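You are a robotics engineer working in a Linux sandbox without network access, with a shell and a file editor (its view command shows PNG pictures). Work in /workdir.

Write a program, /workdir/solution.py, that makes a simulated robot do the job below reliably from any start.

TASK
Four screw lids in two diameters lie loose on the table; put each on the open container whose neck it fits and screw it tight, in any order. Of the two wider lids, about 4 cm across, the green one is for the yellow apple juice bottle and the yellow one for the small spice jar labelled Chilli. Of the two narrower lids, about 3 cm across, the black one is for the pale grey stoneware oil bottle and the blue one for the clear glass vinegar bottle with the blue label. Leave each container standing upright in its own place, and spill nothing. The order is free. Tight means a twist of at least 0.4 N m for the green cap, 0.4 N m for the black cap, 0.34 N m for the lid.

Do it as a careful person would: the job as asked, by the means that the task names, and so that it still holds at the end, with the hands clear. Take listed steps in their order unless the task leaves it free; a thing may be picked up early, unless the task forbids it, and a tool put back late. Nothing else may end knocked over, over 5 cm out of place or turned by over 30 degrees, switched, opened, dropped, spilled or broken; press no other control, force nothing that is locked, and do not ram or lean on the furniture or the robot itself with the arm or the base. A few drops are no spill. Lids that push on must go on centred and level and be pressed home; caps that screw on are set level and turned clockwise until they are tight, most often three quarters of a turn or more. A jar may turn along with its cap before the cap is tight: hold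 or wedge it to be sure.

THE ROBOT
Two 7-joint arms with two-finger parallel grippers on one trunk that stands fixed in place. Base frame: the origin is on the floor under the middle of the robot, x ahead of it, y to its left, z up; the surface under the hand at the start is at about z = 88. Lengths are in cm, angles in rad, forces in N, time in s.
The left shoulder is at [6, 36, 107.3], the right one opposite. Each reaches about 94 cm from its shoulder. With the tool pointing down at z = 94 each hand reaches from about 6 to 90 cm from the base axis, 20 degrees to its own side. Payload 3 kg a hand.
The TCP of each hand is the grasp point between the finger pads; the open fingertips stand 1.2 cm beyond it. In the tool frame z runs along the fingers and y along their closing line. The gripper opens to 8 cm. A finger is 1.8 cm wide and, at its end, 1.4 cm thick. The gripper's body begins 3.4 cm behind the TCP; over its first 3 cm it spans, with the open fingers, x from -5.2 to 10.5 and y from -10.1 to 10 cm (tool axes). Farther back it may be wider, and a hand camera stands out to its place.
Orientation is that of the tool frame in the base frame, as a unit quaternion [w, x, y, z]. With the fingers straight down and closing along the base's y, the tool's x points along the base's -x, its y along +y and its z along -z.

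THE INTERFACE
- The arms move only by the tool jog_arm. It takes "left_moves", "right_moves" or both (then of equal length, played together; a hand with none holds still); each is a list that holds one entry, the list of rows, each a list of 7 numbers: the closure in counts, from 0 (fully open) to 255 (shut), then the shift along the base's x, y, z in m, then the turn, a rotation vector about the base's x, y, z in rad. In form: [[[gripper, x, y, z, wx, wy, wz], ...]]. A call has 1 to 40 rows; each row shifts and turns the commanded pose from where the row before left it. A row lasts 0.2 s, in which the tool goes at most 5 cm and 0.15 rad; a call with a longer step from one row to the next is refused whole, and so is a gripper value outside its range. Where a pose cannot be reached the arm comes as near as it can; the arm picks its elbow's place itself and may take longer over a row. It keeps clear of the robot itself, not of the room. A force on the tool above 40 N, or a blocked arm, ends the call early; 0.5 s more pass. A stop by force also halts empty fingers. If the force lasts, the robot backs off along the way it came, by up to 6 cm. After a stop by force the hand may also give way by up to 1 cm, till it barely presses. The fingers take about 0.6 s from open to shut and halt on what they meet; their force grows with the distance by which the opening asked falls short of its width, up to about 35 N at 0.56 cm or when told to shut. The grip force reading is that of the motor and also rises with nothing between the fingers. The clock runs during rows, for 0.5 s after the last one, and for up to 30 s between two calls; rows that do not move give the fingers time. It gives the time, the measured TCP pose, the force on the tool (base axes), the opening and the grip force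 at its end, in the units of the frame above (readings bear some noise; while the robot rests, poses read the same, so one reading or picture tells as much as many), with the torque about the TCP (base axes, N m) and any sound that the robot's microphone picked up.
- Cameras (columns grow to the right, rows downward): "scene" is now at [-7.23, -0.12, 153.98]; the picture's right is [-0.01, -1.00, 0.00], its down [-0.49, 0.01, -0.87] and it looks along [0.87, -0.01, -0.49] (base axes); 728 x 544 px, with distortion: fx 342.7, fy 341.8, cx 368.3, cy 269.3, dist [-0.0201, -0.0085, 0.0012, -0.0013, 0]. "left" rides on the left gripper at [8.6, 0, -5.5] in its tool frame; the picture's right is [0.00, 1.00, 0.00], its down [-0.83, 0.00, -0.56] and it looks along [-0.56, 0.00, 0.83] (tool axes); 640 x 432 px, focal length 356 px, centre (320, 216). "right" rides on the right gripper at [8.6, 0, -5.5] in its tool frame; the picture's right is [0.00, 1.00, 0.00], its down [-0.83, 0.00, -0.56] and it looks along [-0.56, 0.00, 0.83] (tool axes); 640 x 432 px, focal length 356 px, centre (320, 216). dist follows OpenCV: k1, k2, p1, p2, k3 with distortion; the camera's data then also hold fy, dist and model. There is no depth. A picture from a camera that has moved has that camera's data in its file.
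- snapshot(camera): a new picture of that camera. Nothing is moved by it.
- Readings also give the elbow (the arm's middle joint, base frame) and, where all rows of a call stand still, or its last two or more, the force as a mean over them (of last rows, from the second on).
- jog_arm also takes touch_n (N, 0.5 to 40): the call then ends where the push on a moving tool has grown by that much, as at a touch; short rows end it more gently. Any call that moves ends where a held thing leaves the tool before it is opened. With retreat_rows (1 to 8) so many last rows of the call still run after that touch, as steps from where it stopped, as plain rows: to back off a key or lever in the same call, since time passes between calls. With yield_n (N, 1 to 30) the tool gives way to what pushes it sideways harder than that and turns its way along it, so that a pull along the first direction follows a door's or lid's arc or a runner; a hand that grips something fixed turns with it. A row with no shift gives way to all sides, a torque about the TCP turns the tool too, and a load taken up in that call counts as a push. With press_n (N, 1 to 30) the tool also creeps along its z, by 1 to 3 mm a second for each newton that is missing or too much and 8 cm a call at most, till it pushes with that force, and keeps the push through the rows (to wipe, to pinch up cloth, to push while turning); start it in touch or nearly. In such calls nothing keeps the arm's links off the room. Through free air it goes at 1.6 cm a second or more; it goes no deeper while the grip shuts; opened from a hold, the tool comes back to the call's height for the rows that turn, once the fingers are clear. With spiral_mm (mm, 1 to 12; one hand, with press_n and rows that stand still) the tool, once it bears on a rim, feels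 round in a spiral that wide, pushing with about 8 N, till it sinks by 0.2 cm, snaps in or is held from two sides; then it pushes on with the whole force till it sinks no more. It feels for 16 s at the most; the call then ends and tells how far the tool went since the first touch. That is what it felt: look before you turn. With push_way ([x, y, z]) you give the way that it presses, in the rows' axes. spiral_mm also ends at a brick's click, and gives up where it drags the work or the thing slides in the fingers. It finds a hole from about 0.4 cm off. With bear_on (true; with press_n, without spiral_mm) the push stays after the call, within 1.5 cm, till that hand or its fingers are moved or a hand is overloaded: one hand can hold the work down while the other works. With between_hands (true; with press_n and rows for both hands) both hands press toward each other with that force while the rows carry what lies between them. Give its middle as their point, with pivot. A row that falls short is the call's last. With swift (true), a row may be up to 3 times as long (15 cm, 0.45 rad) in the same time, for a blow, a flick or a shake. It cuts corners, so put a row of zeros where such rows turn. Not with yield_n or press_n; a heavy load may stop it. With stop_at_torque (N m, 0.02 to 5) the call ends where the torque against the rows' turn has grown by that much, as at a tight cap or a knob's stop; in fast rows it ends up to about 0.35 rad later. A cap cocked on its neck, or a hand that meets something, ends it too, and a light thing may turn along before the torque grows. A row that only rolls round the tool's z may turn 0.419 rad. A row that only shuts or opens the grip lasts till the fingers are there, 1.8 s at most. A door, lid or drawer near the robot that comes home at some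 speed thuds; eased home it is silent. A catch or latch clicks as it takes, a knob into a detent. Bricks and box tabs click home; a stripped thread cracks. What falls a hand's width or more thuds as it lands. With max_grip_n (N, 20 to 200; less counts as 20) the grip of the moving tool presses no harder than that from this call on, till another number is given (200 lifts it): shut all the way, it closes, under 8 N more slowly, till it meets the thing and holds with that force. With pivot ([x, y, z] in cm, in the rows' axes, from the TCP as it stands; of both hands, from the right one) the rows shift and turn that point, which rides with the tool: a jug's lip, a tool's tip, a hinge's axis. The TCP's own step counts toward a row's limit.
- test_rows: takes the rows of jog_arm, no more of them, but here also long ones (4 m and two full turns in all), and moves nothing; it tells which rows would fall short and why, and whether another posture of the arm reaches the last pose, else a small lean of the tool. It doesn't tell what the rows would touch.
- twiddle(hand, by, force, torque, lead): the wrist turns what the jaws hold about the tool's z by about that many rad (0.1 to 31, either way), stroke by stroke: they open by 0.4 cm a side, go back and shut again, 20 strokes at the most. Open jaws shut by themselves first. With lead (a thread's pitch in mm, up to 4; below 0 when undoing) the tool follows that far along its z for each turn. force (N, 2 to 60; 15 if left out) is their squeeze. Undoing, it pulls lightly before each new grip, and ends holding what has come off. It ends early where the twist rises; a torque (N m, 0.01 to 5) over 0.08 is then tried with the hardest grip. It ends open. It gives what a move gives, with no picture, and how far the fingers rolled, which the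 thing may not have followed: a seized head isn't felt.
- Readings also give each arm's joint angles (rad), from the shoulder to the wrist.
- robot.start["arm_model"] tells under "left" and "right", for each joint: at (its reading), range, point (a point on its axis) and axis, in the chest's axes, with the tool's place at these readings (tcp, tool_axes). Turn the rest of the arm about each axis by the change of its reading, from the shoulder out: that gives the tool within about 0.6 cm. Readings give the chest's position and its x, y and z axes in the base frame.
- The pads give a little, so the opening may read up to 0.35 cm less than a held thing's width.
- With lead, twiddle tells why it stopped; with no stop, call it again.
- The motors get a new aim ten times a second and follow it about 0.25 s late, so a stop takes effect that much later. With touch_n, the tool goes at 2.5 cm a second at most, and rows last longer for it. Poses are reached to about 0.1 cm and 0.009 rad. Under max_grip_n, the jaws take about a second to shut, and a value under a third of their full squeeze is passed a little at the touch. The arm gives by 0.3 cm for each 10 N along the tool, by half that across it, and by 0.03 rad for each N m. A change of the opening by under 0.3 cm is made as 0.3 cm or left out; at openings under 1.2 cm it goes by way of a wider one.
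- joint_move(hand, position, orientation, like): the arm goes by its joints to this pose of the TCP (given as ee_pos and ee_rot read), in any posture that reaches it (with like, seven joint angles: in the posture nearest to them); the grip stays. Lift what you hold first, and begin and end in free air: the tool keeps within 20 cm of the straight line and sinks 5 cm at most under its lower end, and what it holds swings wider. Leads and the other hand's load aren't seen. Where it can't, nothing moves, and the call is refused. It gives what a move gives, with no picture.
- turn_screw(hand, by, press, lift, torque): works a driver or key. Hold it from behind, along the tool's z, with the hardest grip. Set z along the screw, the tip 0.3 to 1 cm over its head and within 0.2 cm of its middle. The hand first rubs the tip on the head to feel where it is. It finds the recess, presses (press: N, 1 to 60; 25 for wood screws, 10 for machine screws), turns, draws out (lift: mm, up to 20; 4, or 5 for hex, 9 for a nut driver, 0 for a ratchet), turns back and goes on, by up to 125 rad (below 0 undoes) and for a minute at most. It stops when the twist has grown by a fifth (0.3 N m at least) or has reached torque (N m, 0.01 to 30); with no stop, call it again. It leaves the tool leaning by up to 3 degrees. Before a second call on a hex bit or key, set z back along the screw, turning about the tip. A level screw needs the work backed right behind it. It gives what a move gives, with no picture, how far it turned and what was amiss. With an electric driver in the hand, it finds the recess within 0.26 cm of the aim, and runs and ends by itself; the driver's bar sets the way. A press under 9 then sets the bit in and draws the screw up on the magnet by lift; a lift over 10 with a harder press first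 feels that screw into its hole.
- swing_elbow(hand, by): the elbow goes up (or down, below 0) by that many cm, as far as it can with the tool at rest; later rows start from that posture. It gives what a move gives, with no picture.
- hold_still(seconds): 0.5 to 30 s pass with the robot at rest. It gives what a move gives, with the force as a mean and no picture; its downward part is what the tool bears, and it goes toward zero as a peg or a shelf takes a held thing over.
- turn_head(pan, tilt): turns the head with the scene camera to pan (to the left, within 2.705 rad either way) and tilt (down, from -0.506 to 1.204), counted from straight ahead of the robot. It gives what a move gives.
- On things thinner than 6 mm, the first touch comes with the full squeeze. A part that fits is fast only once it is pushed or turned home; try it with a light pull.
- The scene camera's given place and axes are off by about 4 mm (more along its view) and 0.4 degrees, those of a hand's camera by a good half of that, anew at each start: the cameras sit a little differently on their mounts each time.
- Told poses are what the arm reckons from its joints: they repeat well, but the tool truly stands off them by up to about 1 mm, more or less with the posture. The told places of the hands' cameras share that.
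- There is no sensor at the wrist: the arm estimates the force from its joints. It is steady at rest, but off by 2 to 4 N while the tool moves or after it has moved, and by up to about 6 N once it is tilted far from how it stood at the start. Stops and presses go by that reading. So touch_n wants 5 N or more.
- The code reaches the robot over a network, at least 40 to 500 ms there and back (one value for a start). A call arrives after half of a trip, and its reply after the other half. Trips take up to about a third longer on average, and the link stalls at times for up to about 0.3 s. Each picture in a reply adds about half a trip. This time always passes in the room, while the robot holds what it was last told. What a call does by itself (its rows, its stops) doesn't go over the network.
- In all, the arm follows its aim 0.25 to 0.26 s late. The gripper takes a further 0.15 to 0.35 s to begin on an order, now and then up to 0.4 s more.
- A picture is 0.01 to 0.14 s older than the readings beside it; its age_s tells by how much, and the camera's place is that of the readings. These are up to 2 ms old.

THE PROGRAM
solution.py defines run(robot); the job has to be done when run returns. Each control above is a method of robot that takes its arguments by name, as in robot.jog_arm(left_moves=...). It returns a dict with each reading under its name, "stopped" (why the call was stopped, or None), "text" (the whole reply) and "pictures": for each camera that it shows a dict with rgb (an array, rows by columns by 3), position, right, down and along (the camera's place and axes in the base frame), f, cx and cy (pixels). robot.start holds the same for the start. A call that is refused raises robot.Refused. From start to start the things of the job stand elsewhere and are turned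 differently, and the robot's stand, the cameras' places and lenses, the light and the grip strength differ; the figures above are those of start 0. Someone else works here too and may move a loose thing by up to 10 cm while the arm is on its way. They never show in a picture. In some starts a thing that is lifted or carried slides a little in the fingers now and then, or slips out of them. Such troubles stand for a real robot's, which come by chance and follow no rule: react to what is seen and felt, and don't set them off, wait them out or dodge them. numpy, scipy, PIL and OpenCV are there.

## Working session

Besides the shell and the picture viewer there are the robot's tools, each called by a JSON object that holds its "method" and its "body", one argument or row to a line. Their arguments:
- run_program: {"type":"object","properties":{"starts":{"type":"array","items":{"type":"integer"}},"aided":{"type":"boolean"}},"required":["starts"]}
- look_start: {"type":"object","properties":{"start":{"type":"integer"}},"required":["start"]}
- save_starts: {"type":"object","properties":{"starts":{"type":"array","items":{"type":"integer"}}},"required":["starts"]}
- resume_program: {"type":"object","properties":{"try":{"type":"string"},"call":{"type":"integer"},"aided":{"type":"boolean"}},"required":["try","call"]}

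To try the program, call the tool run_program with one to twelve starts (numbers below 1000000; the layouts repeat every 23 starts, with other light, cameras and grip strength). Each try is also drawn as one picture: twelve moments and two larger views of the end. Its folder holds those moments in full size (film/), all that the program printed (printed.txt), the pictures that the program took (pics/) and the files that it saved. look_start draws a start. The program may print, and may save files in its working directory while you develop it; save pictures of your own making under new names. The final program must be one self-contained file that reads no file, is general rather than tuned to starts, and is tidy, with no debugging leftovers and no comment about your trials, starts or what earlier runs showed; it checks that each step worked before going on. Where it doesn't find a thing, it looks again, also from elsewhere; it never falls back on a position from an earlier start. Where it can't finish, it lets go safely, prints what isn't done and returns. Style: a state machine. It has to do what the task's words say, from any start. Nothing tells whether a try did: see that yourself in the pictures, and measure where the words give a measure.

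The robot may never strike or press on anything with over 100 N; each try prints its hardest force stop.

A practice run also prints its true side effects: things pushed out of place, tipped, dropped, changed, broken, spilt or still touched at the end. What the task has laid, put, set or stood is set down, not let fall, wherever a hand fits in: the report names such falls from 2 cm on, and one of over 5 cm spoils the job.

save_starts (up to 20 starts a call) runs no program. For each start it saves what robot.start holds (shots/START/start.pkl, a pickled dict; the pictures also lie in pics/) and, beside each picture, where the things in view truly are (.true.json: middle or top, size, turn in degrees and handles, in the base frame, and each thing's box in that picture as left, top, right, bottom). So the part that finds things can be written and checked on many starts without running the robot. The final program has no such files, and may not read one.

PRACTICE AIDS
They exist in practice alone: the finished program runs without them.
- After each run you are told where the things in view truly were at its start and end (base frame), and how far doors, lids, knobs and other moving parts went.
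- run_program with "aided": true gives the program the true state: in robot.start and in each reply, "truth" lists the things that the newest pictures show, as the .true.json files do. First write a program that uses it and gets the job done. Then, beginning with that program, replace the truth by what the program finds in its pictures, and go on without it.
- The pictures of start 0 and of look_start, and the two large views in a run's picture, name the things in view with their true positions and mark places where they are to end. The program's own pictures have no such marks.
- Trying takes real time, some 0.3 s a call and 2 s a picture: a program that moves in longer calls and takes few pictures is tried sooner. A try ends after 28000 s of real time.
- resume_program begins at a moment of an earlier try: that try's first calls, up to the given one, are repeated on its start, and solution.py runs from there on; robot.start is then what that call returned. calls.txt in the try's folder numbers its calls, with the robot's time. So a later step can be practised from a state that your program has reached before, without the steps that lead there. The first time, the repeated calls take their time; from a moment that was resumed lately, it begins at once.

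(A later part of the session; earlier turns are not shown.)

```bash
cd /workdir; ls; ls dev runs; cat dev/kin.py; cat dev/shape.py
```

```text
dev
out
pics
runs
shots
solution.py
start0
dev:
__pycache__
col.py
geo_view.py
kin.py
kin0.py
layouts.json
list.py
ov.py
prof.py
shape.py
xb.py

runs:
003_start0
004_start0
005_start0
006_start1
007_start1
008_start1
import numpy as np
from scipy.spatial.transform import Rotation
SHOULDER = np.array([6.0, -36.0, 107.3])
LINKS = [(0, 0, 0), (0, 0, -1), (0, 31.6, 1), (8.25, 0, 1), (-8.25, 38.4, -1), (0, 0, 1), (8.8, 0, 1)]
JOINT_SIGN = np.array([1, 1, 1, -1, 1, -1, 1.0])
JOINT_ZERO = np.array([0, 0, 0, 0, 0, np.pi, np.pi / 4])
LOW = np.array([-2.862, -1.727, -2.862, 0.105, -2.862, -0.575, -3.647])
HIGH = np.array([2.862, 1.727, 2.862, 3.036, 2.862, 3.124, 2.076])
MIRROR = np.diag([1.0, -1.0, 1.0, 1.0])
def pose(p, R):
    T = np.eye(4); T[:3, :3] = R; T[:3, 3] = p; return T
TOOL = pose([0, 0, 20.7], Rotation.from_rotvec([0, 0, 0.75 * np.pi]).as_matrix())
def link_frames(hand, q):
    q = np.atleast_2d(q) * JOINT_SIGN + JOINT_ZERO
    out = np.empty((len(q), 8, 4, 4)); T = pose(SHOULDER, np.eye(3))
    for i, (a, d, tw) in enumerate(LINKS):
        c, s = np.cos(q[:, i]), np.sin(q[:, i]); ca = 1 - abs(tw)
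        A = np.zeros((len(q), 4, 4))
        A[:, 0, 0], A[:, 0, 1], A[:, 1, 0], A[:, 1, 1], A[:, 2, 0], A[:, 2, 1] = c, -s, s * ca, c * ca, s * tw, c * tw
        A[:, 1:3, 2] = -tw, ca; A[:, :, 3] = a, -d * tw, d * ca, 1
        out[:, i] = T = T @ A
    out[:, 7] = T @ TOOL
    if hand == 'left':
        out = MIRROR @ out; out[:, 7] = out[:, 7] @ MIRROR
    return out
def solve(hand, q, goal, steps=12, stride=0.4):
    q = np.array(np.atleast_2d(q), float); sign = JOINT_SIGN * (-1 if hand == 'left' else 1)
    for i in range(steps + 1):
        F = link_frames(hand, q); tool = F[:, 7]
        err = np.hstack([(goal[..., :3, 3] - tool[:, :3, 3]) / 50, Rotation.from_matrix(goal[..., :3, :3] @ tool[:, :3, :3].transpose(0, 2, 1)).as_rotvec()])
        miss = np.linalg.norm(err, axis=1)
        if i == steps or miss.max() < 3e-4: return q, miss < 2e-3
        axes = F[:, :7, :3, 2] * sign[:, None]
        J = np.concatenate([np.cross(axes, tool[:, None, :3, 3] - F[:, :7, :3, 3]) / 50, axes], 2)
        dq = (J @ np.linalg.solve(J.transpose(0, 2, 1) @ J + 1e-4 * np.eye(6), err[..., None]))[..., 0]
        dq *= np.minimum(1, stride / np.maximum(np.abs(dq).max(1), 1e-9))[:, None]
        q = np.clip(q + dq, LOW + 0.08, HIGH - 0.08)
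def frame(z,x):
    z=np.array(z,float); z/=np.linalg.norm(z); x=np.array(x,float); x-=z*(x@z); x/=np.linalg.norm(x); return np.c_[x,np.cross(z,x),z]
def side(az,pitch=0):
    return frame([np.cos(az)*np.cos(pitch),np.sin(az)*np.cos(pitch),-np.sin(pitch)],[0,0,1])

def rot(axis, a):
    return Rotation.from_rotvec(np.multiply.outer(a, np.eye(3)['xyz'.index(axis)])).as_matrix()
def postures(hand, goal, margin=0.1, n=72):
    if hand == 'left': goal = MIRROR @ goal @ MIRROR
    T7 = goal @ np.linalg.inv(TOOL)
    q7 = np.tile(np.linspace(-2.86, 2.86, n), 4)
    flip5, flip2 = np.repeat([0, 1, 0, 1], n), np.repeat([1, 1, -1, -1], n)
    up, back = rot('x', np.pi / 2), rot('x', -np.pi / 2)
    R6 = T7[:3, :3] @ (up @ rot('z', q7)).transpose(0, 2, 1)
    v = np.einsum('nji,nj->ni', R6, SHOULDER - T7[:3, 3] + 8.8 * R6[:, :, 0])
    a, b = np.hypot(8.25, 31.6), np.hypot(8.25, 38.4)
    cos4 = (a * a + b * b - (v * v).sum(1)) / (2 * a * b)
    q4 = np.arccos(np.clip(cos4, -1, 1)) - np.arctan2(38.4, -8.25) + np.arctan2(-31.6, -8.25)
    u = rot('z', -q4) @ [-8.25, -31.6, 0] - [-8.25, 38.4, 0]
    sin5 = v[:, 2] / u[:, 0]
    q5 = np.arcsin(np.clip(sin5, -1, 1)); q5 = np.where(flip5, np.sign(q5) * np.pi - q5, q5)
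    q6 = (np.arctan2(u[:, 1], u[:, 0] * np.cos(q5)) - np.arctan2(v[:, 1], v[:, 0]) + 1) % (2 * np.pi) - 1
    R3 = R6 @ (up @ rot('z', q4) @ back @ rot('z', q5) @ up @ rot('z', q6)).transpose(0, 2, 1)
    q1 = np.arctan2(flip2 * R3[:, 1, 2], flip2 * R3[:, 0, 2])
    q2 = flip2 * np.arccos(np.clip(R3[:, 2, 2], -1, 1))
    q3 = np.arctan2(flip2 * R3[:, 2, 1], -flip2 * R3[:, 2, 0])
    q = (np.c_[q1, q2, q3, q4, q5, q6, q7] - JOINT_ZERO) * JOINT_SIGN
    return q[(abs(cos4) < 1) & (abs(sin5) < 1) & (q > LOW + margin).all(1) & (q < HIGH - margin).all(1)]
if __name__=='__main__':
    np.set_printoptions(precision=2,suppress=True,linewidth=200)
    for p in [[60,5.6,96],[54,34,96],[50,25,96],[50,12,96],[50,-12,93.8]]:
      for pitch in (0,0.25):
        print(p,'pitch',pitch,'radial %.2f'%np.arctan2(p[1]+36,p[0]-6))
        for az in np.arange(-0.2,2.01,0.2):
            g=pose(p,side(az,pitch)); q=postures('right',g,0.08,144)
            if not len(q): continue
            F=link_frames('right',q); assert abs(F[:,7]-g).max()<1e-6
            ok=(F[:,4,2,3]>95)&(F[:,3,2,3]>98)&(q[:,1]>-0.5)
            if ok.any():
                m=np.minimum(q-LOW,HIGH-q).min(1); i=np.argmax(np.where(ok,m,-1))
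                print('   az %.1f'%az,ok.sum(),q[i],'margin %.2f'%m[i],'elbow',F[i,3,:3,3],'wrist',F[i,4,:3,3])
from kin import *
from itertools import product
def balls(link,xs,ys,zs,r): return [(link,x,y,z,r) for x,y,z in product(xs,ys,zs)]
ring=np.arange(8)*np.pi/4
SHAPE=np.array(
 [(0,0,-6.5,0,6.5),(0,0,-3,-8,6.3),(1,0,0,6.5,6.5),(1,0,-7,3,6.3),(1,0,-14,0,6),
  (2,0,0,-9,6),(2,4,3,-3,6),(2,8.25,6,0,5.8),(3,0,0,5.5,5.8),(3,-4,5,2.5,6),(3,-8.25,9.5,0,5.8),
  (4,0,0,-24,5.8),(4,0,2,-20,5.5),(4,0,6,-16,4.4),(4,0,8,-11,4),(4,0,8.5,-6,4.2),(4,0,8,0,5.3),(4,0,4,0,5.3),
  (5,0,0,0.8,5.2),(5,4.5,0,0.5,5.0)]
 +balls(7,[0],[0],[-14,-17.5,-21,-24.5],4.6)+[(7,3*np.cos(a),3*np.sin(a),-12.2,1.5) for a in ring]
 +balls(7,[-1,1],np.linspace(-9.1,9.1,11),[-4.4],1.05)+balls(7,[0],np.linspace(-8,8,7),[-6.7,-9.5],2.3)+balls(7,[0],[-7.5,-4.8,4.8,7.5],[-13],2.4)
 +balls(7,[-4.55],[-1,1],[-5.1,-6.2,-7.3],0.7)+[(7,8.9,0,-6.5,2.0),(7,6.5,0,-7.7,0.8),(7,4.5,0,-8.5,0.8)])
def spheres(h,q):
    F=link_frames(h,q)[:,SHAPE[:,0].astype(int)]
    return np.einsum('nsij,sj->nsi',F[...,:3,:3],SHAPE[:,1:4])+F[...,:3,3],SHAPE[:,4]
```

```bash
cd /workdir; cat dev/xb.py; cat dev/col.py; cat solution.py; python3 -c "
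import json
L=json.load(open('dev/layouts.json'))
for k,v in L.items(): print(k, {a:[round(x,1) for x in b[:2]] for a,b in v.items()})
"
```

```text
import numpy as np, os, sys, time, pickle
from scipy.spatial.transform import Rotation as Rot
def q2R(q): return Rot.from_quat([q[1],q[2],q[3],q[0]]).as_matrix()
def R2q(R):
    q=Rot.from_matrix(R).as_quat(); return [float(q[3]),float(q[0]),float(q[1]),float(q[2])]
def down(yaw=0): return Rot.from_rotvec([0,0,yaw]).as_matrix()@np.array([[-1,0,0],[0,1,0],[0,0,-1.]])
class B:
    def __init__(s,robot):
        s.r=robot; s.last=robot.start; s.g={h:(0 if s.last[h+'_grasp_force']<5 else 255) for h in ('left','right')}
        s.cmd={h:s.pose(h) for h in ('left','right')}
    def pose(s,h): return np.array(s.last[h+'_ee_pos']),q2R(s.last[h+'_ee_rot'])
    def truth(s,name,size=None):
        for t in s.last.get('truth',[]):
            if t['name'].startswith(name) and (size is None or abs(t['size'][0]-size)<0.2): return t
    def tt(s,*names):
        print('     ',' | '.join(f"{t['name'][:9]} {t['centre']} yaw {t['yaw']} tilt {t['tilt']}" for t in s.last.get('truth',[]) if any(t['name'].startswith(n) for n in names)))
    def show(s,h,tag=''):
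        l=s.last; R=q2R(l[h+'_ee_rot'])
        print(tag,h[0],'t',l['t'],l[h+'_ee_pos'],'z',np.round(R[:,2],3),'yaw %.3f'%np.arctan2(-R[1,0],-R[0,0]),'F',l[h+'_ft_force'],'T',l[h+'_wrist_torque'],'w',l[h+'_grip_width'],l[h+'_grasp_force'],'q7',l[h+'_joint angles'][6],(l['stopped'] or '')[:110], [ (k,v) for k,v in l.items() if 'sound' in k])
    def jog(s,h,rows,**k):
        s.last=s.r.jog_arm(**{h+'_moves':[[list(map(float,r)) for r in rows]]},**k)
        p,R=s.cmd[h]
        for r in rows: p=p+np.array(r[1:4])*100; R=Rot.from_rotvec(r[4:7]).as_matrix()@R
        s.cmd[h]=(p,R) if not s.last['stopped'] and 'press_n' not in k else s.pose(h)
        return s.last
    def go(s,h,p,R=None,v=3.0,**k):
        p0,R0=s.cmd[h]
        d=np.array(p)-p0; w=Rot.from_matrix((R0 if R is None else R)@R0.T).as_rotvec()
        n=int(max(1,np.ceil(np.linalg.norm(d)/v),np.ceil(np.linalg.norm(w)/0.14)))
        s.jog(h,[[s.g[h],*(d/n/100),*(w/n)]]*n+[[s.g[h],0,0,0,0,0,0]],**k); s.show(h,'go')
    def grip(s,h,g,**k):
        s.g[h]=g; s.jog(h,[[g,0,0,0,0,0,0]]*2,**k); s.show(h,'grip')
    def snap(s,c):
        r=s.r.snapshot(camera=c); return r['pictures'][c]
from kin import *
def Q(b,h): return np.array(b.last[h+'_joint angles'])
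def jmove(b,h,T,like=None):
    q=postures(h,T); 
    if like is None:
        F=link_frames(h,q); like=q[np.argmin(np.abs(q-Q(b,h)).sum(1)+3*np.abs(q[:,2])-0.1*F[:,3,2,3])]
    b.last=b.r.joint_move(hand=h,position=T[:3,3].tolist(),orientation=R2q(T[:3,:3]),like=list(map(float,like)))
    b.cmd[h]=(T[:3,3].copy(),T[:3,:3].copy()); b.show(h,'jm'); print('    like',np.round(like,2),'got',Q(b,h))
def pgo(b,h,p,R=None,**k):
    p0,R0=b.cmd[h]; q=Q(b,h); w=Rot.from_matrix((R0 if R is None else R)@R0.T).as_rotvec()
    for t in np.linspace(0,1,21)[1:]: q,_=solve(h,q,pose(p0+t*(np.array(p)-p0),Rot.from_rotvec(w*t).as_matrix()@R0))
    b.go(h,p,R,**k); print('    pred',np.round(q[0],2),'got',Q(b,h))
import pickle,json,numpy as np,cv2,glob
def proj(c,P):
    d=np.array(P,float)-c['position']; z=d@c['along']; x=(d@c['right'])/z; y=(d@c['down'])/z
    if 'dist' in c:
        k1,k2,p1,p2,k3=c['dist']; r=x*x+y*y; g=1+k1*r+k2*r*r+k3*r**3
        x,y=x*g+2*p1*x*y+p2*(r+2*x*x),y*g+p1*(r+2*y*y)+2*p2*x*y
    return np.stack([c['cx']+c['f']*x,c['cy']+c.get('fy',c['f'])*y],-1)
def key(t):
    n=t['name']
    if n=='lid': return 'yellow' if t['size'][0]>3.5 else 'blue'
    return {'apple juice bottle':'apple','stoneware oil bottle':'oil','condiment bottle':'vinegar','spice jar':'spice','green cap':'green','black cap':'black'}.get(n)
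if __name__=='__main__':
    lay={}
    for s in range(40):
        for c in ('scene','left','right'):
            for t in json.load(open(f'shots/{s}/pics/000_{c}.true.json'))['things']:
                if key(t): lay.setdefault(s%23,{})[key(t)]=t['centre'][:2]
    for k,v in lay.items():
        g=[(v[n][0],v[n][1]-o) for n,o in (('green',20),('black',5),('yellow',-9),('blue',-23)) if n in v][0]
        for n,o in (('green',20),('black',5),('yellow',-9),('blue',-23)): v.setdefault(n,[g[0],g[1]+o])
    json.dump(lay,open('dev/layouts.json','w'))
    rows={}
    for s in range(40):
        d=pickle.load(open(f'shots/{s}/start.pkl','rb'))
        for cn,c in d['pictures'].items():
            im=cv2.GaussianBlur(c['rgb'],(3,3),0); hsv=cv2.cvtColor(im.astype('f4')/255,cv2.COLOR_RGB2HSV)
            m=(hsv[...,0]>15)&(hsv[...,0]<45)&(hsv[...,1]>0.4)&(hsv[...,2]>0.3)
            wood=np.median(hsv[m],0); rows.setdefault('wood',[]).append([*wood,1])
            for n,h in (('green',1.6),('black',1.6),('yellow',1.8),('blue',1.8),('apple',12.5),('oil',9),('spice',7),('vinegar',12)):
                u=proj(c,[*lay[s%23][n],88+h])
                if 5<u[0]<im.shape[1]-5 and 5<u[1]<(im.shape[0]-5 if cn=='scene' else 305):
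                    p=hsv[int(u[1]),int(u[0])]; rows.setdefault(n,[]).append([*p,p[2]/wood[2]])
    np.set_printoptions(precision=2,suppress=True,linewidth=200)
    for n,r in rows.items():
        r=np.array(r); print(n,len(r)); 
        for i,l in enumerate('HSVv'): print('   ',l,np.percentile(r[:,i],[0,3,10,50,90,97,100]))
    print([round(pickle.load(open(f'shots/{s}/start.pkl','rb'))['left_grasp_force'],1) for s in range(10)])
import sys; sys.path.insert(0,'/workdir/dev')
from xb import *
def run(robot):
    b=B(robot); h='left'; c=np.array([60.2,5.5,0])
    b.last=robot.hold_still(seconds=0.5); b.cmd={k:b.pose(k) for k in b.cmd}; b.g={'left':255,'right':255}
    def both(tag):
        l=b.last; out=tag
        for k in ('left','right'):
            p,R=b.pose(k); F=np.array(l[k+'_ft_force']); T=np.array(l[k+'_wrist_torque'])+np.cross((p-c)/100,F)
            out+=f" | {k[0]} {p} F {F} Tz {T[2]:.2f}"
        tt={t['name'][:5]:t for t in l['truth']}
        if 'stone' in tt and 'black' in tt: out+=f" | bottle {tt['stone']['centre']} {tt['stone']['tilt']} cap {tt['black']['centre']} {tt['black']['tilt']}"
        print(out,(l['stopped'] or '')[:250])
    def settle(p):
        for i in range(2):
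            b.cmd[h]=b.pose(h); p0,R0=b.cmd[h]; d=np.array(p)-p0; w=Rot.from_matrix(down(1.2)@R0.T).as_rotvec()
            b.jog(h,[[255,*(d/200),*(w/2)]]*2)
    for off in [(0,0),(0.1,0),(0.2,0),(0.3,0),(0.45,0),(0,0.1),(0,0.2),(0,0.3),(0,0.45)]:
        settle([60.2+off[0],5.5+off[1],112.5]); settle([60.2+off[0],5.5+off[1],111.2]); both(f'above {off}')
        b.jog(h,[[255,0,0,0,0,0,0]]*8,press_n=6); both('   press')
        if b.pose(h)[0][2]>110.2:
            b.jog(h,[[255,0,0,0,0,0,0]]*3,press_n=8,spiral_mm=6); both('   spiral'); print('      ',b.last['t'],b.last['text'].splitlines()[-1])
        b.jog(h,[[255,0,0,0.01,0,0,0]]*2)
0 {'apple': [52.1, 32.7], 'oil': [64.7, 5.4], 'vinegar': [65.5, -31.7], 'spice': [61.1, -22.2], 'green': [55.0, 20.0], 'black': [55.0, 5.0], 'blue': [55.0, -23.0], 'yellow': [55.0, -9.0]}
1 {'apple': [54.5, 34.2], 'oil': [60.2, 5.6], 'vinegar': [53.0, -34.8], 'spice': [49.1, -12.2], 'blue': [50.0, -18.0], 'green': [50.0, 25.0], 'black': [50.0, 10.0], 'yellow': [50.0, -4.0]}
2 {'apple': [60.8, 17.3], 'oil': [61.7, 2.6], 'vinegar': [59.9, -41.3], 'spice': [56.6, -15.5], 'blue': [50.0, -23.0], 'black': [50.0, 5.0], 'green': [50.0, 20.0], 'yellow': [50.0, -9.0]}
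3 {'apple': [61.5, 28.4], 'oil': [56.8, 13.3], 'vinegar': [56.7, -31.8], 'spice': [56.1, -16.6], 'green': [50.0, 25.0], 'blue': [50.0, -18.0], 'black': [50.0, 10.0], 'yellow': [50.0, -4.0]}
4 {'apple': [54.5, 39.1], 'oil': [58.6, 22.9], 'vinegar': [54.8, -28.1], 'spice': [45.1, 2.1], 'blue': [50.0, -18.0], 'yellow': [50.0, -4.0], 'green': [50.0, 25.0], 'black': [50.0, 10.0]}
5 {'apple': [61.2, 26.2], 'oil': [57.1, 16.4], 'vinegar': [52.9, -36.3], 'spice': [56.1, 8.8], 'blue': [50.0, -18.0], 'yellow': [50.0, -4.0], 'green': [50.0, 25.0], 'black': [50.0, 10.0]}
6 {'apple': [45.0, 30.8], 'oil': [60.8, -8.5], 'vinegar': [59.1, -27.4], 'spice': [50.8, -1.3], 'green': [50.0, 20.0], 'black': [50.0, 5.0], 'blue': [50.0, -23.0], 'yellow': [50.0, -9.0]}
7 {'apple': [50.2, 17.3], 'oil': [59.0, 10.0], 'vinegar': [46.6, -26.6], 'spice': [52.1, -1.7], 'green': [45.0, 25.0], 'black': [45.0, 10.0], 'blue': [45.0, -18.0], 'yellow': [45.0, -4.0]}
8 {'apple': [46.2, 46.2], 'oil': [61.2, 16.1], 'vinegar': [60.8, -33.4], 'spice': [56.3, -7.4], 'blue': [50.0, -13.0], 'green': [50.0, 30.0], 'yellow': [50.0, 1.0], 'black': [50.0, 15.0]}
9 {'apple': [39.8, 17.5], 'oil': [54.0, 28.2], 'vinegar': [49.0, -35.0], 'spice': [52.4, 15.8], 'green': [45.0, 25.0], 'black': [45.0, 10.0], 'blue': [45.0, -18.0], 'yellow': [45.0, -4.0]}
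10 {'apple': [50.4, 38.0], 'oil': [58.9, 16.7], 'vinegar': [60.4, -27.4], 'spice': [51.6, -15.4], 'blue': [50.0, -23.0], 'yellow': [50.0, -9.0], 'green': [50.0, 20.0], 'black': [50.0, 5.0]}
11 {'apple': [44.3, 39.6], 'oil': [55.8, 17.3], 'vinegar': [52.4, -3.6], 'spice': [51.6, -22.1], 'blue': [45.0, -13.0], 'yellow': [45.0, 1.0], 'green': [45.0, 30.0], 'black': [45.0, 15.0]}
12 {'apple': [57.5, 38.5], 'oil': [61.8, 22.1], 'vinegar': [58.0, -39.4], 'spice': [60.0, -11.2], 'blue': [50.0, -23.0], 'yellow': [50.0, -9.0], 'green': [50.0, 20.0], 'black': [50.0, 5.0]}
13 {'apple': [46.7, 41.2], 'oil': [56.2, 15.7], 'vinegar': [40.2, -30.2], 'spice': [51.6, -2.6], 'blue': [45.0, -18.0], 'yellow': [45.0, -4.0], 'green': [45.0, 25.0], 'black': [45.0, 10.0]}
14 {'apple': [59.6, 33.1], 'oil': [54.9, 12.3], 'vinegar': [63.1, -21.6], 'spice': [56.4, -1.1], 'green': [55.0, 20.0], 'yellow': [55.0, -9.0], 'blue': [55.0, -23.0], 'black': [55.0, 5.0]}
15 {'apple': [64.9, 34.0], 'oil': [62.1, 6.1], 'vinegar': [62.0, -35.5], 'spice': [63.9, -13.5], 'blue': [55.0, -18.0], 'green': [55.0, 25.0], 'black': [55.0, 10.0], 'yellow': [55.0, -4.0]}
16 {'apple': [46.1, 44.1], 'oil': [56.5, 23.1], 'vinegar': [55.4, -33.0], 'spice': [44.6, 16.2], 'blue': [50.0, -13.0], 'yellow': [50.0, 1.0], 'black': [50.0, 15.0], 'green': [50.0, 30.0]}
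17 {'apple': [60.2, 36.8], 'oil': [57.1, 17.0], 'vinegar': [57.8, -26.0], 'spice': [57.4, 0.6], 'blue': [50.0, -18.0], 'yellow': [50.0, -4.0], 'black': [50.0, 10.0], 'green': [50.0, 25.0]}
18 {'apple': [58.4, 24.3], 'oil': [60.3, 7.9], 'vinegar': [57.8, -17.9], 'spice': [46.9, -11.8], 'blue': [50.0, -18.0], 'yellow': [50.0, -4.0], 'green': [50.0, 25.0], 'black': [50.0, 10.0]}
19 {'apple': [53.7, 44.2], 'oil': [59.3, 20.7], 'vinegar': [54.5, -37.5], 'spice': [56.8, 1.2], 'blue': [50.0, -18.0], 'green': [50.0, 25.0], 'yellow': [50.0, -4.0], 'black': [50.0, 10.0]}
20 {'apple': [57.7, 36.4], 'oil': [56.0, 14.5], 'vinegar': [41.2, -35.0], 'spice': [50.1, -2.6], 'green': [45.0, 20.0], 'blue': [45.0, -23.0], 'yellow': [45.0, -9.0], 'black': [45.0, 5.0]}
21 {'apple': [44.2, 32.0], 'oil': [59.8, 26.5], 'vinegar': [60.3, -16.8], 'spice': [58.9, -8.2], 'green': [50.0, 20.0], 'blue': [50.0, -23.0], 'black': [50.0, 5.0], 'yellow': [50.0, -9.0]}
22 {'apple': [49.1, 39.8], 'oil': [58.8, 19.9], 'vinegar': [55.0, -30.4], 'spice': [59.5, -21.9], 'blue': [50.0, -13.0], 'yellow': [50.0, 1.0], 'green': [50.0, 30.0], 'black': [50.0, 15.0]}
```

View /workdir/start0/pics/000_scene.png

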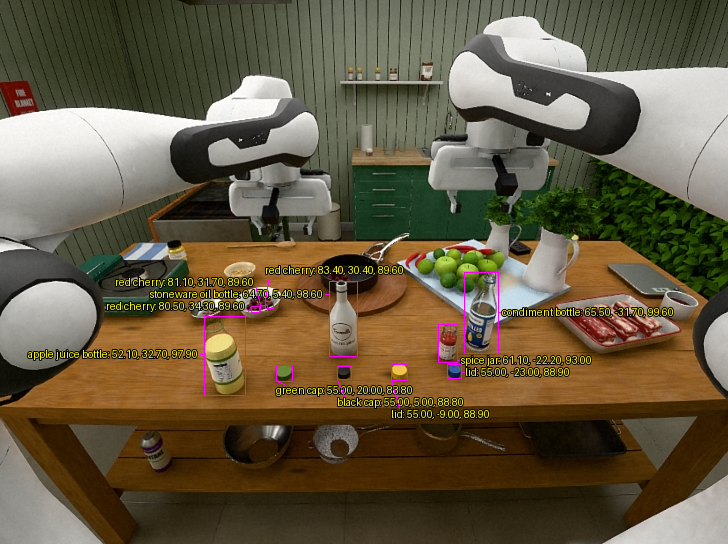

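View /workdir/start0/pics/000_left.png

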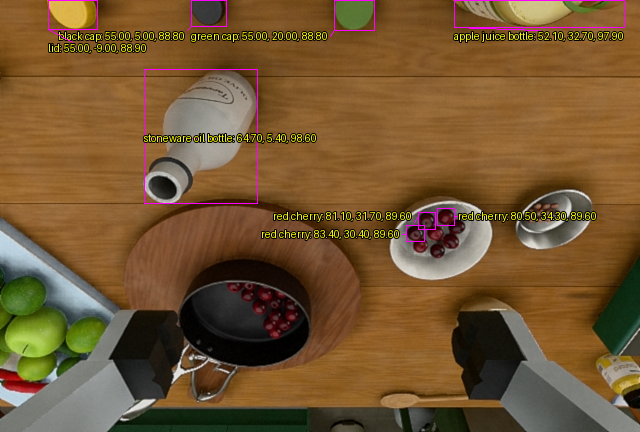

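```bash
cd /workdir; ls runs/006_start1 runs/006_start1/pics runs/008_start1 out; cat runs/006_start1/calls.txt | cut -c1-150 | head -70; python3 -c "
import json
print(json.dumps(json.load(open('shots/1/pics/000_scene.true.json')))[:3500])"
```

```text
out:
a.png
hand.png
scenes0.png
scenes1.png

runs/006_start1:
calls.txt
film
film.png
log.pkl
pics
printed.txt
solution.py

runs/006_start1/pics:
000_left.json
000_left.png
000_right.json
000_right.png
000_scene.json
000_scene.png
005_left.json
005_left.png
006_scene.json
006_scene.png
013_right.json
013_right.png
014_scene.json
014_scene.png
017_right.json
017_right.png
018_scene.json
018_scene.png
023_right.json
023_right.png
024_scene.json
024_scene.png
031_left.json
031_left.png
032_scene.json
032_scene.png
041_right.json
041_right.png
044_right.json
044_right.png
046_right.json
046_right.png
047_scene.json
047_scene.png
051_left.json
051_left.png
052_scene.json
052_scene.png

runs/008_start1:
calls.txt
film
film.png
pics
printed.txt
solution.py
1 2.5 s jog_arm
2 7.7 s joint_move
3 9.8 s jog_arm
4 10.2 s snapshot
5 10.8 s snapshot
6 13.5 s jog_arm
7 17.7 s joint_move
8 21.3 s joint_move
9 23.7 s jog_arm
10 24.1 s snapshot
11 24.7 s snapshot
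12 27.3 s jog_arm
13 29.0 s jog_arm
14 29.4 s snapshot
15 30.0 s snapshot
16 33.3 s jog_arm
17 39.2 s joint_move
18 41.6 s jog_arm
19 42.0 s snapshot
20 42.6 s snapshot
21 45.1 s jog_arm
22 48.3 s joint_move
23 51.8 s jog_arm
24 54.5 s jog_arm
25 54.9 s snapshot
26 55.5 s snapshot
27 57.6 s jog_arm
28 59.5 s jog_arm
29 63.0 s jog_arm
30 65.8 s jog_arm
31 69.5 s joint_move
32 72.7 s jog_arm
33 73.1 s snapshot
34 76.1 s jog_arm
35 76.5 s snapshot
36 78.9 s jog_arm
37 79.3 s snapshot
38 79.9 s snapshot
39 83.7 s jog_arm
40 85.6 s jog_arm
41 86.0 s snapshot
42 86.6 s snapshot
{"time_s": 0.0, "things": [{"name": "apple juice bottle", "centre": [54.5, 34.2, 97.9], "size": [6.8, 6.8, 19.8], "yaw": 88.0, "tilt": 0, "foot_top_z": [88.0, 107.8], "box": [176, 184, 229, 270]}, {"name": "stoneware oil bottle", "centre": [60.2, 5.6, 98.6], "size": [7.2, 7.2, 21.3], "yaw": 96.0, "tilt": 0, "foot_top_z": [88.0, 109.3], "box": [321, 161, 355, 252]}, {"name": "condiment bottle", "centre": [53.0, -34.8, 99.6], "size": [6.6, 6.6, 23.3], "yaw": 36.0, "tilt": 0, "foot_top_z": [88.0, 111.3], "box": [502, 172, 559, 274]}, {"name": "spice jar", "centre": [49.1, -12.2, 93.0], "size": [4.3, 4.3, 10.0], "yaw": 35.0, "tilt": 0, "foot_top_z": [88.0, 98.0], "box": [409, 239, 433, 283]}]}
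```

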